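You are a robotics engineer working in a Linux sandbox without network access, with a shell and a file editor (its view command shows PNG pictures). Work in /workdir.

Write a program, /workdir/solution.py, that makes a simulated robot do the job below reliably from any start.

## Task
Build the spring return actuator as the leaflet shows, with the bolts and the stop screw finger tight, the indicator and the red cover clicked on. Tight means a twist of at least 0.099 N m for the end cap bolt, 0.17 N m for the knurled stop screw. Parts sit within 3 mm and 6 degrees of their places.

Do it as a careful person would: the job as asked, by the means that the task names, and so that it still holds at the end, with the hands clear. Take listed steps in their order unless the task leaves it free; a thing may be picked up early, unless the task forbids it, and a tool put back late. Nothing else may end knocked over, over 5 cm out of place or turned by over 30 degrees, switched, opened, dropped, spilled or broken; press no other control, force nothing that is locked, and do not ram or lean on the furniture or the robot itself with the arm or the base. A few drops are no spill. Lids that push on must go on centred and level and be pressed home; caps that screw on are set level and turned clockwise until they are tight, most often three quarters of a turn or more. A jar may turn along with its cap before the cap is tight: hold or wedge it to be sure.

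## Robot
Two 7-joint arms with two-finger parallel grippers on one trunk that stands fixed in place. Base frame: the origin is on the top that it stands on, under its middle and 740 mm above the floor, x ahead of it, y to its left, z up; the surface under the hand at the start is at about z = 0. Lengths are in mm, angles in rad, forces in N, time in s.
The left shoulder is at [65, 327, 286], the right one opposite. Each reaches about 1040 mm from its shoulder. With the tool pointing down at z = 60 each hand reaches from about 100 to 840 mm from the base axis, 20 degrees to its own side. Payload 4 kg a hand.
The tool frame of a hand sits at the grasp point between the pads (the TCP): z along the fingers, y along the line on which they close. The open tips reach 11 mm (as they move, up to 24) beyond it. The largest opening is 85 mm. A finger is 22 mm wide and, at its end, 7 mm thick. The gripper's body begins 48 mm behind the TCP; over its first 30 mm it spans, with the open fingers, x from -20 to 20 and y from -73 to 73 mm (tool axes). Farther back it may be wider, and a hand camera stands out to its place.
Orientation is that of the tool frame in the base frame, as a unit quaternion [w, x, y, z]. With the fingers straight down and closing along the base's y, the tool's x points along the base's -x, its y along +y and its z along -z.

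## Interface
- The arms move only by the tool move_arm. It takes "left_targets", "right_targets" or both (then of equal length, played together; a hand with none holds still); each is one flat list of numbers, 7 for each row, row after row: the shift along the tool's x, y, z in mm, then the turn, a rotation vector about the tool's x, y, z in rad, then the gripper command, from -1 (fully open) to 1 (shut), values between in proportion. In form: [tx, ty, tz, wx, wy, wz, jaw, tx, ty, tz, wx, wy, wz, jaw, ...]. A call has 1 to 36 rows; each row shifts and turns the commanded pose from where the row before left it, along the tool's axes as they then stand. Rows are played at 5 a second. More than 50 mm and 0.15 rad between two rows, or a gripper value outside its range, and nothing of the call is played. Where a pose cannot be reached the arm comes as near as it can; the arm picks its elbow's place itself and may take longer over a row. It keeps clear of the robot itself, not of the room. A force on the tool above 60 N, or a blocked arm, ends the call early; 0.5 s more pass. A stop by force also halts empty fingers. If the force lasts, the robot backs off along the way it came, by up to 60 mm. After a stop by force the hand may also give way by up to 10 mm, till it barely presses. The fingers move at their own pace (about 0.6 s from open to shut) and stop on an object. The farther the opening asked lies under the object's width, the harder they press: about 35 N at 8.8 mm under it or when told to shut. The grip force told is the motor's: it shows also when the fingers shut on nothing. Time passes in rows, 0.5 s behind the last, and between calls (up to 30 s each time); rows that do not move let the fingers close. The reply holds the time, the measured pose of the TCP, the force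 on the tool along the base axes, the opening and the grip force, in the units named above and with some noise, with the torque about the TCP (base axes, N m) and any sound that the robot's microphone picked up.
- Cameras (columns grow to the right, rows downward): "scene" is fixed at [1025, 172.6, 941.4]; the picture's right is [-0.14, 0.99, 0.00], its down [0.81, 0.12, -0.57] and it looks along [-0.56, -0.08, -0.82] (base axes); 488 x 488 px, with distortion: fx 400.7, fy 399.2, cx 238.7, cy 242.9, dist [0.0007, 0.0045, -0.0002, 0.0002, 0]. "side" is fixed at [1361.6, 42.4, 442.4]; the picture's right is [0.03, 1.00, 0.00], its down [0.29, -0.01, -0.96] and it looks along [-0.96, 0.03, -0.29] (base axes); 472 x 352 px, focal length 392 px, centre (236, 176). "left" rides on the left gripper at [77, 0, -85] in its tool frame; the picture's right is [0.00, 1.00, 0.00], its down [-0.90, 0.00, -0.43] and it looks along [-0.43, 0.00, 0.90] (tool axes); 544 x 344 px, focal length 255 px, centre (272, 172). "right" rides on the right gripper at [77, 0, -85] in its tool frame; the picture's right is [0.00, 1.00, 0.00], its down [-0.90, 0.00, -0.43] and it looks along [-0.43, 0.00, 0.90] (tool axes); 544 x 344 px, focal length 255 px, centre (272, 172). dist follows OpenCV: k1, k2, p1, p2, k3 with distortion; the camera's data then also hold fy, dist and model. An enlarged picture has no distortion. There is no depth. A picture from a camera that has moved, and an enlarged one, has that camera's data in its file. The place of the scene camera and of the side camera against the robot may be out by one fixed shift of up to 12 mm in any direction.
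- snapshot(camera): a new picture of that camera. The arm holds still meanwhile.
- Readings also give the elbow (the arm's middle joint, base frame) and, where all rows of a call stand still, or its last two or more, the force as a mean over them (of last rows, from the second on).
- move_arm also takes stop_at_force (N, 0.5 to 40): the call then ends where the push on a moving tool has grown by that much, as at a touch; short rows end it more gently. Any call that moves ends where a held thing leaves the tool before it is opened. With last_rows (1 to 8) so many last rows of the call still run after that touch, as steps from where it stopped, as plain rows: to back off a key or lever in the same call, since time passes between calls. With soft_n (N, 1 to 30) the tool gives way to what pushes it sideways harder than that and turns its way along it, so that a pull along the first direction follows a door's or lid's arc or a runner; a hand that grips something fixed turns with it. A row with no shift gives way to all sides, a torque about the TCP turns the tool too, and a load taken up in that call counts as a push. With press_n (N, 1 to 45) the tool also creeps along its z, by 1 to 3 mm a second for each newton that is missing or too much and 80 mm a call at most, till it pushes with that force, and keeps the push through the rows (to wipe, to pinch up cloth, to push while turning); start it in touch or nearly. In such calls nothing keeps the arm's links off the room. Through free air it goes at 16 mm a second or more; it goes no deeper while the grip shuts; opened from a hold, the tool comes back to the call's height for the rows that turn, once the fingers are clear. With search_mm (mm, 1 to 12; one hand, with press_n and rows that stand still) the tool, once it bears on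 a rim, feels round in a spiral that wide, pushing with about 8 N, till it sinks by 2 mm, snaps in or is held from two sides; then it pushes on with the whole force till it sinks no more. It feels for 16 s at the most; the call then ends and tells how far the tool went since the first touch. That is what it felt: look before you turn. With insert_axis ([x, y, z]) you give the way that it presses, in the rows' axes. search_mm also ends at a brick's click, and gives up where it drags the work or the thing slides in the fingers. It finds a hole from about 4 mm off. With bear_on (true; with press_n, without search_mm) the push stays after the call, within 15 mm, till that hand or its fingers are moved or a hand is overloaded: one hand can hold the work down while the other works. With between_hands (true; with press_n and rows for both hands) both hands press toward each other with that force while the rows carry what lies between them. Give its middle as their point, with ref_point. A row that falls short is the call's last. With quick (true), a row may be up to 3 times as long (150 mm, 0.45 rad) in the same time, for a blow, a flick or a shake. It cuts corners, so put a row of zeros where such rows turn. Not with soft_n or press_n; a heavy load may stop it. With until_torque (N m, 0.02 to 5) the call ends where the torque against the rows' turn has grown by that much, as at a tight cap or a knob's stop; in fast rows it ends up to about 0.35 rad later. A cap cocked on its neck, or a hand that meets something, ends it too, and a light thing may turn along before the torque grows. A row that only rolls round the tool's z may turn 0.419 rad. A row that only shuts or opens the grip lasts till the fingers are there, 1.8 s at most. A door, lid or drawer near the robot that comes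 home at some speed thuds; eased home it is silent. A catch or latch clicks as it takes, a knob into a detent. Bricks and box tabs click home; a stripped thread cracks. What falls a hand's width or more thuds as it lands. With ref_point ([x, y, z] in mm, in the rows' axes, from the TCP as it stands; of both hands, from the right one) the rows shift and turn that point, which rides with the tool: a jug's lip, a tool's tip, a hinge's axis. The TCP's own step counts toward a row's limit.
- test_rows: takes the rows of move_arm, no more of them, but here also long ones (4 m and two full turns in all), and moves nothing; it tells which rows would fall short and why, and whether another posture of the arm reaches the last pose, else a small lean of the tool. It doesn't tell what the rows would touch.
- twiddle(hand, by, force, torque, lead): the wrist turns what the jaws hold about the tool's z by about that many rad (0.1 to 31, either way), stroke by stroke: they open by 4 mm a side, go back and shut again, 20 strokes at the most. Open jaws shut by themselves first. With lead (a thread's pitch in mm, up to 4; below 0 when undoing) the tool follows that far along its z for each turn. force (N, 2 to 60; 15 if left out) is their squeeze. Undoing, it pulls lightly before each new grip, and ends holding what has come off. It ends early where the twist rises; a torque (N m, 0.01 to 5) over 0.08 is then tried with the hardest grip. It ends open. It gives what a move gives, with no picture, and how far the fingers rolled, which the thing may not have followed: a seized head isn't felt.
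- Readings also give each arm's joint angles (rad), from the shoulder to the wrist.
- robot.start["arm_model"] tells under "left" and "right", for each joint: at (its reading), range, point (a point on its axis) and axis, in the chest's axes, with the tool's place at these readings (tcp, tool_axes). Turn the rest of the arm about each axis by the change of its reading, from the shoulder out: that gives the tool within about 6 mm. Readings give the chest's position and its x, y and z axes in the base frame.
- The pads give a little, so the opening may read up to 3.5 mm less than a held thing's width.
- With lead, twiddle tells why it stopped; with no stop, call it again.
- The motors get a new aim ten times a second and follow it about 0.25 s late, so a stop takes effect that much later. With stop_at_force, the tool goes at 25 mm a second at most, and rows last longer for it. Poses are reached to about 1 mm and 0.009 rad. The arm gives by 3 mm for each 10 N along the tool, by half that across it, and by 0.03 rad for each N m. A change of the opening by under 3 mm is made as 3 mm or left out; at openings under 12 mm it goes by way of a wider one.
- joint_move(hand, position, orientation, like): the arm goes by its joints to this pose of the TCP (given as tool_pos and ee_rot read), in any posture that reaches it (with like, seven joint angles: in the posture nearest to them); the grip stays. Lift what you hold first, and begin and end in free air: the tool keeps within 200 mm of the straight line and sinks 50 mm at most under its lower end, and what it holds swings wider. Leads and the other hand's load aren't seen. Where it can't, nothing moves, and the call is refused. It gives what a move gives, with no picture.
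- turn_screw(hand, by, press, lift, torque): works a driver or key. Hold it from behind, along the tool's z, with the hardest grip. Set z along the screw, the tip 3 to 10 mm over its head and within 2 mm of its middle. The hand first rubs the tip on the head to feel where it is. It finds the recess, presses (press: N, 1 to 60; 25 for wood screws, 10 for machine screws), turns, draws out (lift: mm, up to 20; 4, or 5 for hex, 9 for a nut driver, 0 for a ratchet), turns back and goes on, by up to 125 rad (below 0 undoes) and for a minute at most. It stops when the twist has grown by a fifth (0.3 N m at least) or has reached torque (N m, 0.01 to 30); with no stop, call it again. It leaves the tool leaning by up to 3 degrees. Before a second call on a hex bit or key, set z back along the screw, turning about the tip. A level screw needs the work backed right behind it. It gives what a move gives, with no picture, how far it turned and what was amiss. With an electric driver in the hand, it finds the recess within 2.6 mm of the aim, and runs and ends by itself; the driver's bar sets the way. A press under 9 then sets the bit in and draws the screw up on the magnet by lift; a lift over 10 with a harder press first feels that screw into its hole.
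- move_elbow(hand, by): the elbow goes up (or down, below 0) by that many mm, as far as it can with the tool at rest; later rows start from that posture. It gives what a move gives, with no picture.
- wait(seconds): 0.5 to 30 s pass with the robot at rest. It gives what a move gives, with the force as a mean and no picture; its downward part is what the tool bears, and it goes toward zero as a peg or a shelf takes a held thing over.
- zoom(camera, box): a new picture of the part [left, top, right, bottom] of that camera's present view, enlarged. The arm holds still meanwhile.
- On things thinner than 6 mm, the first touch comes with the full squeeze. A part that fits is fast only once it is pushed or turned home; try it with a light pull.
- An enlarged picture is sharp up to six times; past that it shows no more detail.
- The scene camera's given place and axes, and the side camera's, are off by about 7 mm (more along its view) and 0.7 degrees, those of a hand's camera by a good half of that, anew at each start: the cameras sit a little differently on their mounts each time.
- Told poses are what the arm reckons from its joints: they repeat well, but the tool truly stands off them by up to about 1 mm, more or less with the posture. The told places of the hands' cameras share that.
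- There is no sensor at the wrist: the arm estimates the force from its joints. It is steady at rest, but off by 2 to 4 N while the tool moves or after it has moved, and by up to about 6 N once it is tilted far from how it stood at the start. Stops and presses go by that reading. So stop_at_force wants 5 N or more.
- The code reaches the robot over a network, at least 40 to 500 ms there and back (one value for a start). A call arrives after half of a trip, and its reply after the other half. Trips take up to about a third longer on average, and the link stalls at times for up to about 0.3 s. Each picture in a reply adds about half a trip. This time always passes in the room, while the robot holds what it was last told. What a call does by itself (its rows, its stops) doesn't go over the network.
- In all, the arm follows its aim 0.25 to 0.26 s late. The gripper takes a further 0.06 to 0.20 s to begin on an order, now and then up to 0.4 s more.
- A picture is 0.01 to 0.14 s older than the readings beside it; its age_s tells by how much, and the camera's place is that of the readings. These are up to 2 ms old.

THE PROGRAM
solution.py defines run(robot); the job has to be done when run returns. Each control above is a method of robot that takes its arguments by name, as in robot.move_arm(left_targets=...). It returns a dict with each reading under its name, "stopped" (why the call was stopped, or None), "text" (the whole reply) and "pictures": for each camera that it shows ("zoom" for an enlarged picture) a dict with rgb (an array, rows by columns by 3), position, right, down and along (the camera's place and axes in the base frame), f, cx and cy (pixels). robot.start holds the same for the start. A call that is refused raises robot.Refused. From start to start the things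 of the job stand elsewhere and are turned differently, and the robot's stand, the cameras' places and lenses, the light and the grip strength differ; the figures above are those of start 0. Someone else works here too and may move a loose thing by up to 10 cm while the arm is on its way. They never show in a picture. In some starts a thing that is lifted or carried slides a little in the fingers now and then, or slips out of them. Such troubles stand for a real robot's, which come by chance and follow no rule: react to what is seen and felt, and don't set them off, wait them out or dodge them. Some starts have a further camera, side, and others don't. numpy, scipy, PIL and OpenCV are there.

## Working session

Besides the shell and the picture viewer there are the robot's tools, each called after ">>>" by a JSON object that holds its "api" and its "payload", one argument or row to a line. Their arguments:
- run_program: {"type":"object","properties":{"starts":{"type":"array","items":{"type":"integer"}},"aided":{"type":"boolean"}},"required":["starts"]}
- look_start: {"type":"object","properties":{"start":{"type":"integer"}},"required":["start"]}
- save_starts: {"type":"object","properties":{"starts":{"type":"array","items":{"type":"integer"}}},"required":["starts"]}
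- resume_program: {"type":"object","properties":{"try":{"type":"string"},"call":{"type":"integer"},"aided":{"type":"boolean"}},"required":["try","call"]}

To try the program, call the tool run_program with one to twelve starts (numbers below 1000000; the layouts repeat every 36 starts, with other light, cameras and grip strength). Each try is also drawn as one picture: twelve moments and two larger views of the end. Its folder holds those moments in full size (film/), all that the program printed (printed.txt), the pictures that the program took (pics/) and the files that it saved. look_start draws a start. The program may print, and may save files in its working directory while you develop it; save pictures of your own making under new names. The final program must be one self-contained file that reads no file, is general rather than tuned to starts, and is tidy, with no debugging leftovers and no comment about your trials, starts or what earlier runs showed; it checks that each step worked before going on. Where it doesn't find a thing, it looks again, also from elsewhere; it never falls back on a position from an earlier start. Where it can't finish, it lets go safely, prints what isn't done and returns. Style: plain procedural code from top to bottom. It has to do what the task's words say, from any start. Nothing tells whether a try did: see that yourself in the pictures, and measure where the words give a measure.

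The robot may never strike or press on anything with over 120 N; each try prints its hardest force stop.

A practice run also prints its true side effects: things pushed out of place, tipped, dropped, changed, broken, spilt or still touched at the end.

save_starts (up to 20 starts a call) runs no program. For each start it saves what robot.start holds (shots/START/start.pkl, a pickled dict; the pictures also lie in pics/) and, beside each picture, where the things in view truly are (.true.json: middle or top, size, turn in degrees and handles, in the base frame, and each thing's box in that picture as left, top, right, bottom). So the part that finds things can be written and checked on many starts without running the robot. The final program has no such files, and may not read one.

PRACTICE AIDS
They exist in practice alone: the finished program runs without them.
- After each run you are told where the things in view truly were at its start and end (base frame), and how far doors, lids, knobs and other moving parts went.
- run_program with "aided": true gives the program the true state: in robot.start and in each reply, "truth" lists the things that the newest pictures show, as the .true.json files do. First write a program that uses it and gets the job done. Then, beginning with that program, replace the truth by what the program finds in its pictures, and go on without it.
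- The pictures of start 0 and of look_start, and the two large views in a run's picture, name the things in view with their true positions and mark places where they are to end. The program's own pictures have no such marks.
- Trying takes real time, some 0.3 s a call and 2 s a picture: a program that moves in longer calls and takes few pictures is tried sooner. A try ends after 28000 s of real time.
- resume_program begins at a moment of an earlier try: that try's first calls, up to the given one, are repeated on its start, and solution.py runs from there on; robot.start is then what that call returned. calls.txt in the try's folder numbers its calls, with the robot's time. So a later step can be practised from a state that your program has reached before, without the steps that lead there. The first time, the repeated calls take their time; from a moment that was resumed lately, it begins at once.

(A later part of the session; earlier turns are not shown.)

```bash
cd /workdir; ls; wc -l src/*.py
```

```text
ana.py
cal0.npy
cal0.py
ed.py
exp
fake.py
lib0.py
mk.sh
mont.py
nt.sh
off.py
pics
runs
shots
sol.py
solution.py
src
start0
t1.py
t2.py
t3.py
t4.py
t5.py
t6.py
t7.py
t8.py
t9.py
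tab.py
tf.py
tp.py
tq.py
truth.py
v
  208 src/10_base.py
  210 src/20_shapes.py
  223 src/30_vision.py
  200 src/40_motion.py
  222 src/50_find.py
  239 src/55_look.py
  296 src/60_grasp.py
  266 src/70_steps.py
 1864 total
```

```bash
cd /workdir; cat src/10_base.py src/20_shapes.py; cat mk.sh nt.sh exp/dev.py exp/notw.py
```

```text
import collections
import functools
import itertools

import cv2
import numpy as np
from scipy import ndimage
from scipy.optimize import least_squares
from scipy.spatial.transform import Rotation

# ---------------------------------------------------------------- geometry

EX, EY, EZ = np.eye(3)
S = {}  # what the program knows: newest readings, calibration, places of things


class Trouble(Exception):
    """A step that could not be done."""


class Missing(Trouble):
    """A thing that was looked for everywhere in vain."""


def vec(*values):
    return np.array(values, float)


def unit(v):
    return np.asarray(v, float) / np.linalg.norm(v)


def turn(rotvec):
    return cv2.Rodrigues(np.asarray(rotvec, float))[0]


def rotvec(R):
    return Rotation.from_matrix(R).as_rotvec()


def about(axis, degrees):
    return turn(axis * np.radians(degrees))


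def heading(degrees):
    return about(EZ, degrees) @ EX


def azimuth(v):
    return np.degrees(np.arctan2(v[1], v[0]))


def angle_between(a, b):
    return np.degrees(np.arccos(np.clip(unit(a) @ unit(b), -1, 1)))


def wrap(angle, period=360.0):
    return (angle + period / 2) % period - period / 2


def frame(z, x):
    """Axes with the given z, and x as near the given one as can be."""
    z = unit(z)
    x = unit(x - z * (x @ z))
    return np.column_stack([x, np.cross(z, x), z])


def compose(a, b):
    return a[0] + a[1] @ b[0], a[1] @ b[1]


def inverse(a):
    return -a[1].T @ a[0], a[1].T


def moved(pose, shift):
    return pose[0] + shift, pose[1]


def tool_down(az, lean=0.0):
    """Fingers down, the camera's side towards az; a lean points the fingers away from that side."""
    return frame(-EZ, heading(az)) @ about(EY, -lean)


# ---------------------------------------------------------------- the arms

HAND = "left"  # the hand that does the work; the other one is parked out of its way
SHOULDER = {"left": vec(60, 330, 285.6), "right": vec(60, -330, 285.6)}
JOINT_SIGNS = {"left": vec(-1, 1, 1, 1, 1, 1, 1), "right": vec(1, 1, -1, 1, -1, 1, -1)}
JOINT_LIMITS = vec(3.054, 2.199, 3.054, 2.53, 3.054, 2.042, 3.054)
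UPPER_ARM, FOREARM, HAND_LENGTH = 420.8, 314.4, 309.5
CAMERA_PLACE, CAMERA_AXIS = vec(77, 0, -84), unit([-0.431, 0, 0.902])


def arm_points(hand, joints):
    """Elbow, wrist and tool pose at these joint angles."""
    R, reached = np.eye(3), [SHOULDER[hand]]
    for k, angle in enumerate(JOINT_SIGNS[hand] * joints):
        R = R @ turn((EY if k % 2 else EZ) * angle)
        if k % 2:
            reached.append(reached[-1] + R[:, 2] * (UPPER_ARM, FOREARM, HAND_LENGTH)[k // 2])
    return reached[1], reached[2], (reached[3], R @ about(EZ, 180))


def postures(hand, pose, swivels=(0, -15, 15, -30, 30, -45, 45, -60, 60)):
    """Elbow-up postures that reach a pose, as (cost, joint angles), best first."""
    span = pose[0] - pose[1][:, 2] * HAND_LENGTH - SHOULDER[hand]
    d = np.linalg.norm(span)
    if not 270 < d < UPPER_ARM + FOREARM - 8:
        return []
    along = (UPPER_ARM ** 2 - FOREARM ** 2 + d * d) / (2 * d)
    out = np.sqrt(UPPER_ARM ** 2 - along ** 2)
    up = frame(span, EZ)[:, 0]
    found = []
    for swivel in swivels:
        upper = span / d * along + about(span / d, swivel) @ up * out
        lean = np.arccos(upper[2] / UPPER_ARM)
        first = np.arctan2(upper[1], upper[0])
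        if upper[:2] @ span[:2] < 0:
            first, lean = wrap(first + np.pi, 2 * np.pi), -lean
        links = SHOULDER[hand] + np.concatenate([np.linspace(0, upper, 9), np.linspace(upper, span, 9)])
        to_trunk = np.hypot(links[:, 0], links[:, 1]).min()
        if to_trunk < 95 or ((links[:, 0] < 0) & (np.abs(links[:, 1]) < 100)).any():
            continue
        R = turn(EZ * first) @ turn(EY * lean)
        fore = R.T @ (span - upper)
        third, fourth = np.arctan2(fore[1], fore[0]), np.arccos(fore[2] / FOREARM)
        W = (R @ turn(EZ * third) @ turn(EY * fourth)).T @ pose[1] @ about(EZ, 180)
        joints = JOINT_SIGNS[hand] * vec(first, lean, third, fourth, np.arctan2(W[1, 2], W[0, 2]),
                                         np.arccos(np.clip(W[2, 2], -1, 1)), np.arctan2(W[2, 1], -W[2, 0]))
        room = JOINT_LIMITS - np.abs(joints)
        if room.min() > 0.06:
            cost = (swivel / 40) ** 2 + np.sum(np.maximum(0, 0.4 - room) ** 2) * 20 + max(0, 135 - to_trunk) / 12
            cost += 8 * max(0, 0.45 - joints[5]) + 8 * max(0, 0.55 - fourth)
            found.append((cost + 0.3 * joints[4] ** 2 + 0.12 * joints[6] ** 2, joints))
    return sorted(found, key=lambda entry: entry[0])


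def call(name, **arguments):
    reply = getattr(S["robot"], name)(**arguments)
    S["now"].update({key: value for key, value in reply.items() if key != "pictures"})
    S["heard"] += " ".join(row for row in reply["text"].splitlines() if row.startswith("heard"))
    return reply


def tool(hand):
    w, x, y, z = S["now"][hand + "_ee_rot"]
    return vec(*S["now"][hand + "_tool_pos"]), Rotation.from_quat([x, y, z, w]).as_matrix()


def opening(hand):
    return S["now"][hand + "_width"]


def force(hand):
    return vec(*S["now"][hand + "_ft_force"])


def joint_angles(hand):
    return vec(*S["now"][hand + "_joint angles"])


def tip_reach(width):
    """How far the finger tips stand beyond the TCP at an opening."""
    return np.sqrt(57.5 ** 2 - (width / 2 - 5.5) ** 2) - 33.0


def rows_between(start, end, step=45.0, twist=0.14):
    spin = rotvec(start[1].T @ end[1])
    n = int(max(1, np.ceil(np.linalg.norm(end[0] - start[0]) / step), np.ceil(np.linalg.norm(spin) / twist)))
    return [[*((start[1] @ turn(spin * k / n)).T @ (end[0] - start[0]) / n), *(spin / n)] for k in range(n)]


def play(hand, rows, **options):
    """Plays rows, and keeps track of the commanded pose."""
    for first in range(0, len(rows), 36):
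        some = rows[first:first + 36]
        flat = [float(value) for row in some for value in (*row, S["jaw"][hand])]
        reply = call("move_arm", **{hand + "_targets": flat}, **options)
        for row in some:
            S["aim"][hand] = compose(S["aim"][hand], (vec(*row[:3]), turn(row[3:])))
        if reply["stopped"] or "press_n" in options or "soft_n" in options:
            S["aim"][hand] = tool(hand)
        if reply["stopped"]:
            break
    return reply


def line(hand, *poses, step=45.0, **options):
    """Moves the tool in straight lines through the poses."""
    rows, here = [], S["aim"][hand]
    for pose in poses:
        rows += rows_between(here, pose, step)
        here = pose
    return play(hand, rows, **options)


def set_jaws(hand, width):
    """Drives the fingers to an opening; at 0 they grip with their whole force."""
    S["jaw"][hand] = float(np.clip(1 - 2 * width / 85, -1, 1))
    return play(hand, [[0] * 6])


def by_joints(hand, pose, joints):
    x, y, z, w = Rotation.from_matrix(pose[1]).as_quat().tolist()
    reply = call("joint_move", hand=hand, position=pose[0].tolist(), orientation=[w, x, y, z], like=joints.tolist())
    S["aim"][hand] = tool(hand) if reply["stopped"] else pose
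    return reply

# ---------------------------------------------------------------- shapes

def shape(steps=(), holes=(), boxes=(), rings=(), lines=(), solids=(), tube=None, core=(), halo=(), bevel=1.2,
          spacing=1.5):
    """A thing's solids and edges, in its own frame.

    Steps are cylinders (z0, z1, r) on the z axis, holes (x, y, z, r, +1 or -1 as they open up or down), boxes
    (low corner, high corner, corner radius), rings (z, r), and a tube is (r, thickness). Solids are further boxes
    that show no edges. Core points lie inside the thing's coloured bulk, halo points where its colour has ended.
    """
    circles, lines = [(0, 0, z, r) for z, r in rings], list(lines)
    for z0, z1, r in steps:
        for z, inward in ((z0, 1), (z1, -1)):
            wider = max((other[2] for other in steps if z in other[:2] and other[2] != r), default=0)
            if wider > r + 1:
                circles.append((0, 0, z, r))
            else:
                circles += [(0, 0, z + inward * bevel, r), (0, 0, z, r - bevel)]
    for x, y, z, r, facing in holes:
        circles += [(x, y, z, r + bevel * 0.85), (x, y, z - facing * bevel * 0.85, r)]
    for (x0, y0, z0), (x1, y1, z1), corner in boxes:
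        for z in (z0, z1) if z1 - z0 > 12 else (z1,):
            lines += [((x0 + corner, y, z), (x1 - corner, y, z)) for y in (y0, y1)]
            lines += [((x, y0 + corner, z), (x, y1 - corner, z)) for x in (x0, x1)]
        if corner == 0:
            lines += [((x, y, z0), (x, y, z1)) for x in (x0, x1) for y in (y0, y1)]
    points, tangents = [np.zeros((0, 3))], [np.zeros((0, 3))]
    for x, y, z, r in circles:
        a = np.linspace(0, 2 * np.pi, max(20, int(2 * np.pi * r / spacing)), endpoint=False)
        points.append(np.column_stack([x + r * np.cos(a), y + r * np.sin(a), np.full_like(a, z)]))
        tangents.append(np.column_stack([-np.sin(a), np.cos(a), 0 * a]))
    for a, b in lines:
        a, b = vec(*a), vec(*b)
        n = max(2, int(np.linalg.norm(b - a) / spacing))
        points.append(a + np.outer((np.arange(n) + 0.5) / n, b - a))
        tangents.append(np.tile(unit(b - a), (n, 1)))
    form = {"points": np.concatenate(points), "tangents": np.concatenate(tangents), "steps": list(steps),
            "holes": list(holes), "boxes": [(vec(*box[0]), vec(*box[1])) for box in (*boxes, *solids)],
            "tube": tube, "core": vec(*core), "halo": vec(*halo).reshape(-1, 3), "bevel": bevel, "spacing": spacing}
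    form["skin"] = np.concatenate([form["points"], circle(tube[0], 90) if tube else np.zeros((0, 3))])
    form["hulls"] = [np.concatenate([circle(r, 16, z0), circle(r, 16, z1)]) for z0, z1, r in steps]
    form["hulls"] += [np.array(list(itertools.product(*zip(lo, hi)))) for lo, hi in form["boxes"]]
    form["corners"] = np.concatenate(form["hulls"] or [form["skin"] - tube[1] / 2 * EZ])
    form["size"] = np.linalg.norm(form["corners"], axis=1).max() + 3
    form["middle"] = (form["corners"].min(0) + form["corners"].max(0)) / 2
    form["radius"] = np.linalg.norm(form["corners"] - form["middle"], axis=1).max()
    return form


def circle(r, n, z=0.0, first=0.0):
    return np.array([r * heading(first + 360 * k / n) + z * EZ for k in range(n)])


def box_distance(over):
    """Distance from a box, given by how much a point overshoots it along each axis."""
    return np.linalg.norm(np.maximum(over, 0), axis=-1) + np.minimum(over.max(-1), 0)


def distance(form, pose, X):
    """How far points lie from the solids of a thing (below 0 inside them)."""
    P = (X - pose[0]) @ pose[1]
    out = np.hypot(P[..., 0], P[..., 1])
    gaps = [box_distance(np.stack([out - r, np.abs(P[..., 2] - (z0 + z1) / 2) - (z1 - z0) / 2], -1))
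            for z0, z1, r in form["steps"]]
    gaps += [box_distance(np.abs(P - (lo + hi) / 2) - (hi - lo) / 2) for lo, hi in form["boxes"]]
    if form["tube"]:
        gaps.append(np.hypot(out - form["tube"][0], P[..., 2]) - form["tube"][1] / 2)
    return np.min(gaps, axis=0)


def hidden(form, pose, X, eye):
    """Which of the points X the solids of a thing hide from the eye."""
    slack = 0.2 + 0.5 * form["bevel"]
    P = (X - pose[0]) @ pose[1]
    D = (eye - pose[0]) @ pose[1] - P
    D[np.abs(D) < 1e-9] = 1e-9
    hit = np.zeros(len(X), bool)
    a, b, c = (D[:, :2] ** 2).sum(1), (P[:, :2] * D[:, :2]).sum(1), (P[:, :2] ** 2).sum(1)
    for z0, z1, r in form["steps"]:
        low, high = (z0 + 0.1 - P[:, 2]) / D[:, 2], (z1 - 0.1 - P[:, 2]) / D[:, 2]
        square = b * b - a * (c - (r - 0.1) ** 2)
        root = np.sqrt(np.maximum(square, 0))
        enter = np.maximum((-b - root) / a, np.minimum(low, high))
        leave = np.minimum((-b + root) / a, np.maximum(low, high))
        hit |= (square > 0) & ((np.minimum(leave, 1) - np.maximum(enter, 0)) * np.sqrt(a + D[:, 2] ** 2) > 2 * slack)
    for lo, hi in form["boxes"]:
        low, high = (lo + 0.1 - P) / D, (hi - 0.1 - P) / D
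        enter, leave = np.minimum(low, high).max(1), np.maximum(low, high).min(1)
        hit |= (np.minimum(leave, 1) - np.maximum(enter, 0)) * np.linalg.norm(D, axis=1) > 2 * slack
    return hit


def slab(length, width, height, corner=5):
    return (-length / 2, -width / 2, 0), (length / 2, width / 2, height), corner


def holder(length, width, height, walls=(), rails=()):
    """A dark plate that parts are laid out on."""
    rim = np.array([(x, y, 0) for x in (-1, -0.5, 0, 0.5, 1) for y in (-1, 0, 1) if 1 in (abs(x), abs(y))])
    inner, outer = (rim * (length / 2 + more, width / 2 + more, 0) + height * EZ for more in (-5, 6))
    return shape(boxes=[slab(length, width, height, 4), *walls], solids=rails, core=[*inner, height * EZ],
                 halo=outer, bevel=0.3, spacing=4.0)


def shaft(*heights):
    return [(0, 0, z) for z in heights]


# Each part's z points back out of the assembly. The body's x points at the upper rack, its -y out of the side hole.
BOLT_PLACES = circle(36 * np.sqrt(2), 4, first=45)
POCKETS = circle(25, 6)
HEXAGON = circle(7.5, 6, first=30)
BODY_TOP, SHAFT_HEIGHT = 150.0, 100.0
# The light side faces of the open fingers' pads, in the tool frame.
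PAD_FACES = vec(*[[(11.4, side * y, z) for y, z in ((43.7, -26.9), (48.9, -26.9), (48.9, 7.4), (43.7, 7.4))]
                  for side in (-1, 1)])
FORMS = {
    "body": shape(boxes=[((-48, -48, 138), (48, 48, 150), 12)], solids=[((-48, -48, 0), (48, 48, 150))],
                  rings=[(154.8, 37.5), (155.1, 39.8)], holes=[(x, y, 150, 4.05, 1) for x, y, _ in BOLT_PLACES],
                  core=[*circle(44, 8, 150), *circle(47, 4, 150, 22), *circle(47, 4, 150, 68), *circle(58, 4, 150, 45)],
                  halo=[*circle(20, 8, 150), *circle(56, 4, 150)], bevel=0.05),
    "foot": shape(solids=[((-82, -67, 0), (82, 67, 10)), ((-72, -11, 0), (72, 11, 50))]
                  + [((x - 8, y - 8, 0), (x + 8, y + 8, 18)) for x in (-72, 72) for y in (-55, 55)]),
    "unseen": shape(solids=[((-200, -600, 0), (1000, 900, 270))]),
    "litter": shape(solids=[((-200, -600, 0), (1000, 900, 45))]),
    "leaflet": shape(boxes=[((-210, -150, -4), (210, 150, 0), 0)], solids=[((-218, -150, -200), (218, 150, -4))],
                     spacing=6.0, bevel=0.3,
                     core=[(x, y, 0) for x in range(-200, 201, 80) for y in (-140, -50, 50, 140)],
                     halo=[(x, -165, 0) for x in range(-200, 201, 80)]
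                     + [(x, y, 0) for x in (-225, 225) for y in (-120, -40, 40, 120)]),
    "tray": holder(224, 140, 6),
    "rack": holder(224, 40, 21),
    "spring plate": holder(132, 90, 10),
    "seal plate": holder(104, 104, 4, rails=[((x - 3, -48, 0), (x + 3, 48, 15)) for x in (-20, 20)]
                         + [((-48, y - 3, 0), (48, y + 3, 15)) for y in (-20, 20)]),
    "piston holder": holder(84, 92, 6, [((-30, y - 6, 0), (30, y + 6, 60), 0) for y in (-24, 24)]),
    "washer stand": holder(44, 44, 4, [((-4, -17, 0), (4, 17, 14), 0)]),
    "pads": shape(lines=[(face[k - 1], face[k]) for face in PAD_FACES for k in range(4)],
                  solids=[((0, 0, -60), (1, 1, -59))], spacing=0.7),
    "side hole": shape(solids=[((-1, -1, -9), (1, 1, -8))], holes=[(0, 0, 0, 13.3, 1)], bevel=1.0),
    "pinion": shape([(-61, -31, 8.8), (-31, -1, 13), (-1, 18, 12.85), (18, 51, 8.8), (51, 61, 5.7)],
                    core=shaft(-55, -45, -35, 5, 12, 25, 35, 45)),
    "bush": shape([(-11, 0.5, 12.9), (0.5, 11, 16.7)], [(0, 0, 11, 9.1, 1), (0, 0, -11, 9.1, -1)],
                  core=[*circle(13, 6, 6), *circle(11, 6, -5)]),
    "collar": shape([(-4, 4, 14.7)], [(0, 0, 4, 9.1, 1), (0, 0, -4, 9.1, -1)], core=circle(12, 10)),
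    "indicator": shape([(-8, 8, 18.7)], [(0, 0, -8, 6, -1)], core=circle(14, 10),
                       lines=[((-17, y, 8.2), (17, y, 8.2)) for y in (-2.75, 2.75)]),
    "piston": shape([(-16, 0, 37.1), (0, 16, 8)], [(x, y, 0, 8.5, 1) for x, y, _ in POCKETS],
                    [((16.6, -12.7, -66), (27, 12.7, -16), 0)], [(-8, 37.1), (-12, 37.1)], bevel=1.0, spacing=2.0,
                    core=[*circle(30, 6, -2, 30), *circle(14, 3, -2), (0, 0, 12), (22, 0, -35), (22, 0, -55)]),
    "piston rack": shape(boxes=[((16.6, -12.7, -66), (27, 12.7, -16), 0)], bevel=0.5),
    "piston disc": shape([(-16, 0, 37.1)]),
    "spring": shape([(-19, 19, 7.8)], rings=[(-15.5, 7.8), (15.5, 7.8)], core=[*shaft(-14, -9, -4, 1, 6), *circle(6, 4, -13)],
                    bevel=0.8),
    "seal": shape(tube=(42.6, 4.6), core=circle(42.6, 24), spacing=2.5),
    "end cap": shape([(36, 52, 14.8)], [(0, 0, 52, 11.2, 1), (0, 0, 50.5, 4.8, 1)]
                     + [(x, y, 36, 4.2, 1) for x, y, _ in BOLT_PLACES], [slab(96, 96, 36, 12)],
                     core=[*circle(25, 4, 34), *circle(43, 4, 34), *circle(48, 4, 34, 28), *circle(48, 4, 34, 62)],
                     spacing=2.0),
    "bolt": shape([(-50, 0, 3.6)], solids=[((-6.4, -3.7, 0), (6.4, 3.7, 10)), ((-3, -5.6, 0), (3, 5.6, 10))],
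                  lines=[(a + z * EZ, b + z * EZ) for a, b in zip(HEXAGON, np.roll(HEXAGON, 1, 0)) for z in (0, 10)]
                  + [(a, a + 10 * EZ) for a in HEXAGON], core=[*circle(3, 4, 8), (0, 0, 3)], bevel=0.5, spacing=1.2),
    "washer": shape([(-1.5, 1.5, 10.8)], [(0, 0, 1.5, 5.4, 1), (0, 0, -1.5, 5.4, -1)], core=circle(8, 10), bevel=0.3),
    "stop screw": shape([(-29, 0, 4.7), (0, 12.6, 10.8)], core=[*shaft(-24, -16, -8), *circle(6, 5, 6)], bevel=0.8),
    "cover": shape([(0, 17, 13.9)], core=[*circle(8, 6, 10), (0, 0, 10)], bevel=1.5),
}
BAR_MARKS = vec(*[(x, y, 8) for x in (-15, -12, -9, 9, 12, 15) for y in (-1.5, 0, 1.5)])

# Colours as (red over green, blue over green, tolerance, least and most brightness): logarithms, with the bench's
# own colour taken as BENCH_COLOUR.
BENCH_COLOUR = vec(150, 120, 90)
COLOURS = {"dark": (0.05, -0.04, 0.14, -9, 0.05), "black": (0.05, -0.1, 0.4, -9, -0.4),
           "metal": (0.05, -0.06, 0.14, -0.05, 9),
           "white": (0.05, -0.1, 0.16, 0.3, 9), "brass": (0.24, -0.76, 0.2, -9, 9), "yellow": (0.08, -0.93, 0.3, 0.15, 9),
           "copper": (0.48, -0.4, 0.13, -9, 9), "orange": (0.66, -0.26, 0.2, -9, 9), "red": (0.95, -0.07, 0.3, -9, 9),
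           "blue": (-0.6, 0.36, 0.25, -0.15, 9)}


def tilted(tilt, spin=0.0):
    """The upward direction, in a thing's own frame, when its axis leans by so much."""
    return about(EZ, spin) @ about(EY, tilt) @ EZ


# For each kind: how many there are, its colour, and the turn about its axis after which it looks the same.
# Then the ways it can rest: which way is up, and how high its lowest point may be.
LOW = (0, 6)
KINDS = {
    "body": (1, "metal", 90, [(EZ, (0,))]),
    "leaflet": (1, "white", 360, [(tilted(58, 90), (-104,))]),
    "end cap": (1, "blue", 90, [(EZ, (0, 12)), (EX, (0,))]),
    "piston": (1, "metal", 360, [(tilted(45), LOW), (tilted(66, 90), (0,)), (tilted(66, -90), (0,)), (EZ, (7,)),
                                 (tilted(79, 180), (0,))]),
    "tray": (1, "dark", 180, [(EZ, (0,))]),
    "rack": (1, "dark", 180, [(EZ, (0,))]),
    "spring plate": (1, "dark", 180, [(EZ, (0,))]),
    "seal plate": (1, "dark", 90, [(EZ, (0,))]),
    "piston holder": (1, "dark", 180, [(EZ, (0,))]),
    "washer stand": (1, "dark", 180, [(EZ, (0,))]),
    "pinion": (1, "metal", 0, [(EX, LOW)]),
    "indicator": (1, "yellow", 180, [(EY, LOW), (EZ, LOW), (-EZ, LOW)]),
    "bush": (1, "white", 0, [(EX, LOW), (EZ, LOW), (-EZ, LOW)]),
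    "collar": (1, "brass", 0, [(EX, LOW), (EZ, LOW)]),
    "seal": (1, "orange", 0, [(EZ, (15, 6, 0))]),
    "cover": (1, "red", 0, [(EZ, LOW)]),
    "spring": (6, "red", 0, [(EZ, LOW), (EX, LOW)]),
    "washer": (1, "copper", 0, [(EZ, (14, 6, 0))]),
    "bolt": (4, "metal", 60, [(EZ, (4,)), (tilted(87), LOW)]),
    "stop screw": (1, "metal", 0, [(EX, LOW), (-EZ, LOW)]),
}
#!/bin/bash
# mk.sh exp/file.py : dev build ; mk.sh : final build (note() lines dropped)
cd /workdir
if [ -z "$1" ]; then cat src/*.py | grep -v '^ *note(' > solution.py; else cat src/*.py exp/dev.py "$@" > solution.py; fi
(cat src/*.py; echo "def note(*a): pass") > sol.py
python3 -c "import ast;ast.parse(open('solution.py').read())"
#!/bin/bash
# nt.sh run start from-pattern : short notes
f=runs/$1_start$2/notes.txt
sed -n "/${3:-surveyed}/,\$p" $f | grep -v "${4:-hover\|bias}" | sed 's/np.float64//g; s/stopped in\.\. \?//; s/ \+/ /g' | cut -c1-${5:-130}

# ================= dev only
import pickle, time, sys, traceback
np.set_printoptions(precision=2, suppress=True, linewidth=250)
_call = call
_print = print
OUT = open('notes.txt', 'w')
def print(*a, **k): _print(*a, file=OUT, flush=True)
LOG = []
SNAP = []
def call(name, **a):
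    r = _call(name, **a)
    n = S['ncall'] = S.get('ncall', 0) + 1
    LOG.append(dict(n=n, name=name, args=a, text=r.get('text'), stopped=r.get('stopped'), truth=r.get('truth'),
                    held=S['held'] and (S['held']['kind'], S['held'].get('in_hand')),
                    now={k: v for k, v in S['now'].items() if k not in ('arm_model', 'text', 'truth')}))
    t = [l for l in r['text'].split('\n') if l.startswith('heard')]
    if t or (r['stopped'] and 'as much as was asked' not in r['stopped'] and 'it sank' not in r['stopped'] and name != 'twiddle'):
        print(f'   !! [{n}]', name, t, r['stopped'])
    return r
def dump():
    pickle.dump(LOG, open('log.pkl', 'wb')); pickle.dump(SNAP, open('snap.pkl', 'wb'))
def state():
    return pickle.dumps({k: v for k, v in S.items() if k not in ('robot', 'now')})
def show(x):
    if isinstance(x, tuple) and len(x) == 2 and getattr(x[1], 'shape', 0) == (3, 3):
        p, R = compose(inverse(S['body']['pose']), x)
        return f"B{p} T{angle_between(R[:,2],EZ):.1f} z@{azimuth(R[:,2]):.0f} x@{azimuth(R[:,0]):.1f}"
    if isinstance(x, float): return f'{x:.2f}'
    if isinstance(x, str) and len(x) > 60: return x[:10] + '..' + x[30:60]
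    return str(x)
def note(*a):
    SNAP.append((S.get('ncall', 0), a[0], state()))
    print(f"[{S.get('ncall',0)} t={S['now']['clock']:.0f}]", *map(show, a))
_survey = survey
def survey():
    _survey()
    print('body', S['body']['pose'][0], azimuth(S['body']['pose'][1][:, 0]), S['camera_error'], 'gain', S['gain'])
    print('; '.join(f"{t['kind']} {np.round(compose(inverse(S['body']['pose']), t['pose'])[0]).astype(int).tolist()}" for t in S['things']))
    note('surveyed', 'missing', [k for k in KINDS if missing(k)])
_run = run
def run(robot):
    t0 = time.time()
    try: _run(robot)
    except Exception: print(traceback.format_exc()); _print('CRASH')
    finally:
        print('real', round(time.time() - t0), 'cpu', round(time.process_time())); dump(); _print(open('notes.txt').read().splitlines()[-2][:150])
def tighten(thing): pass
```

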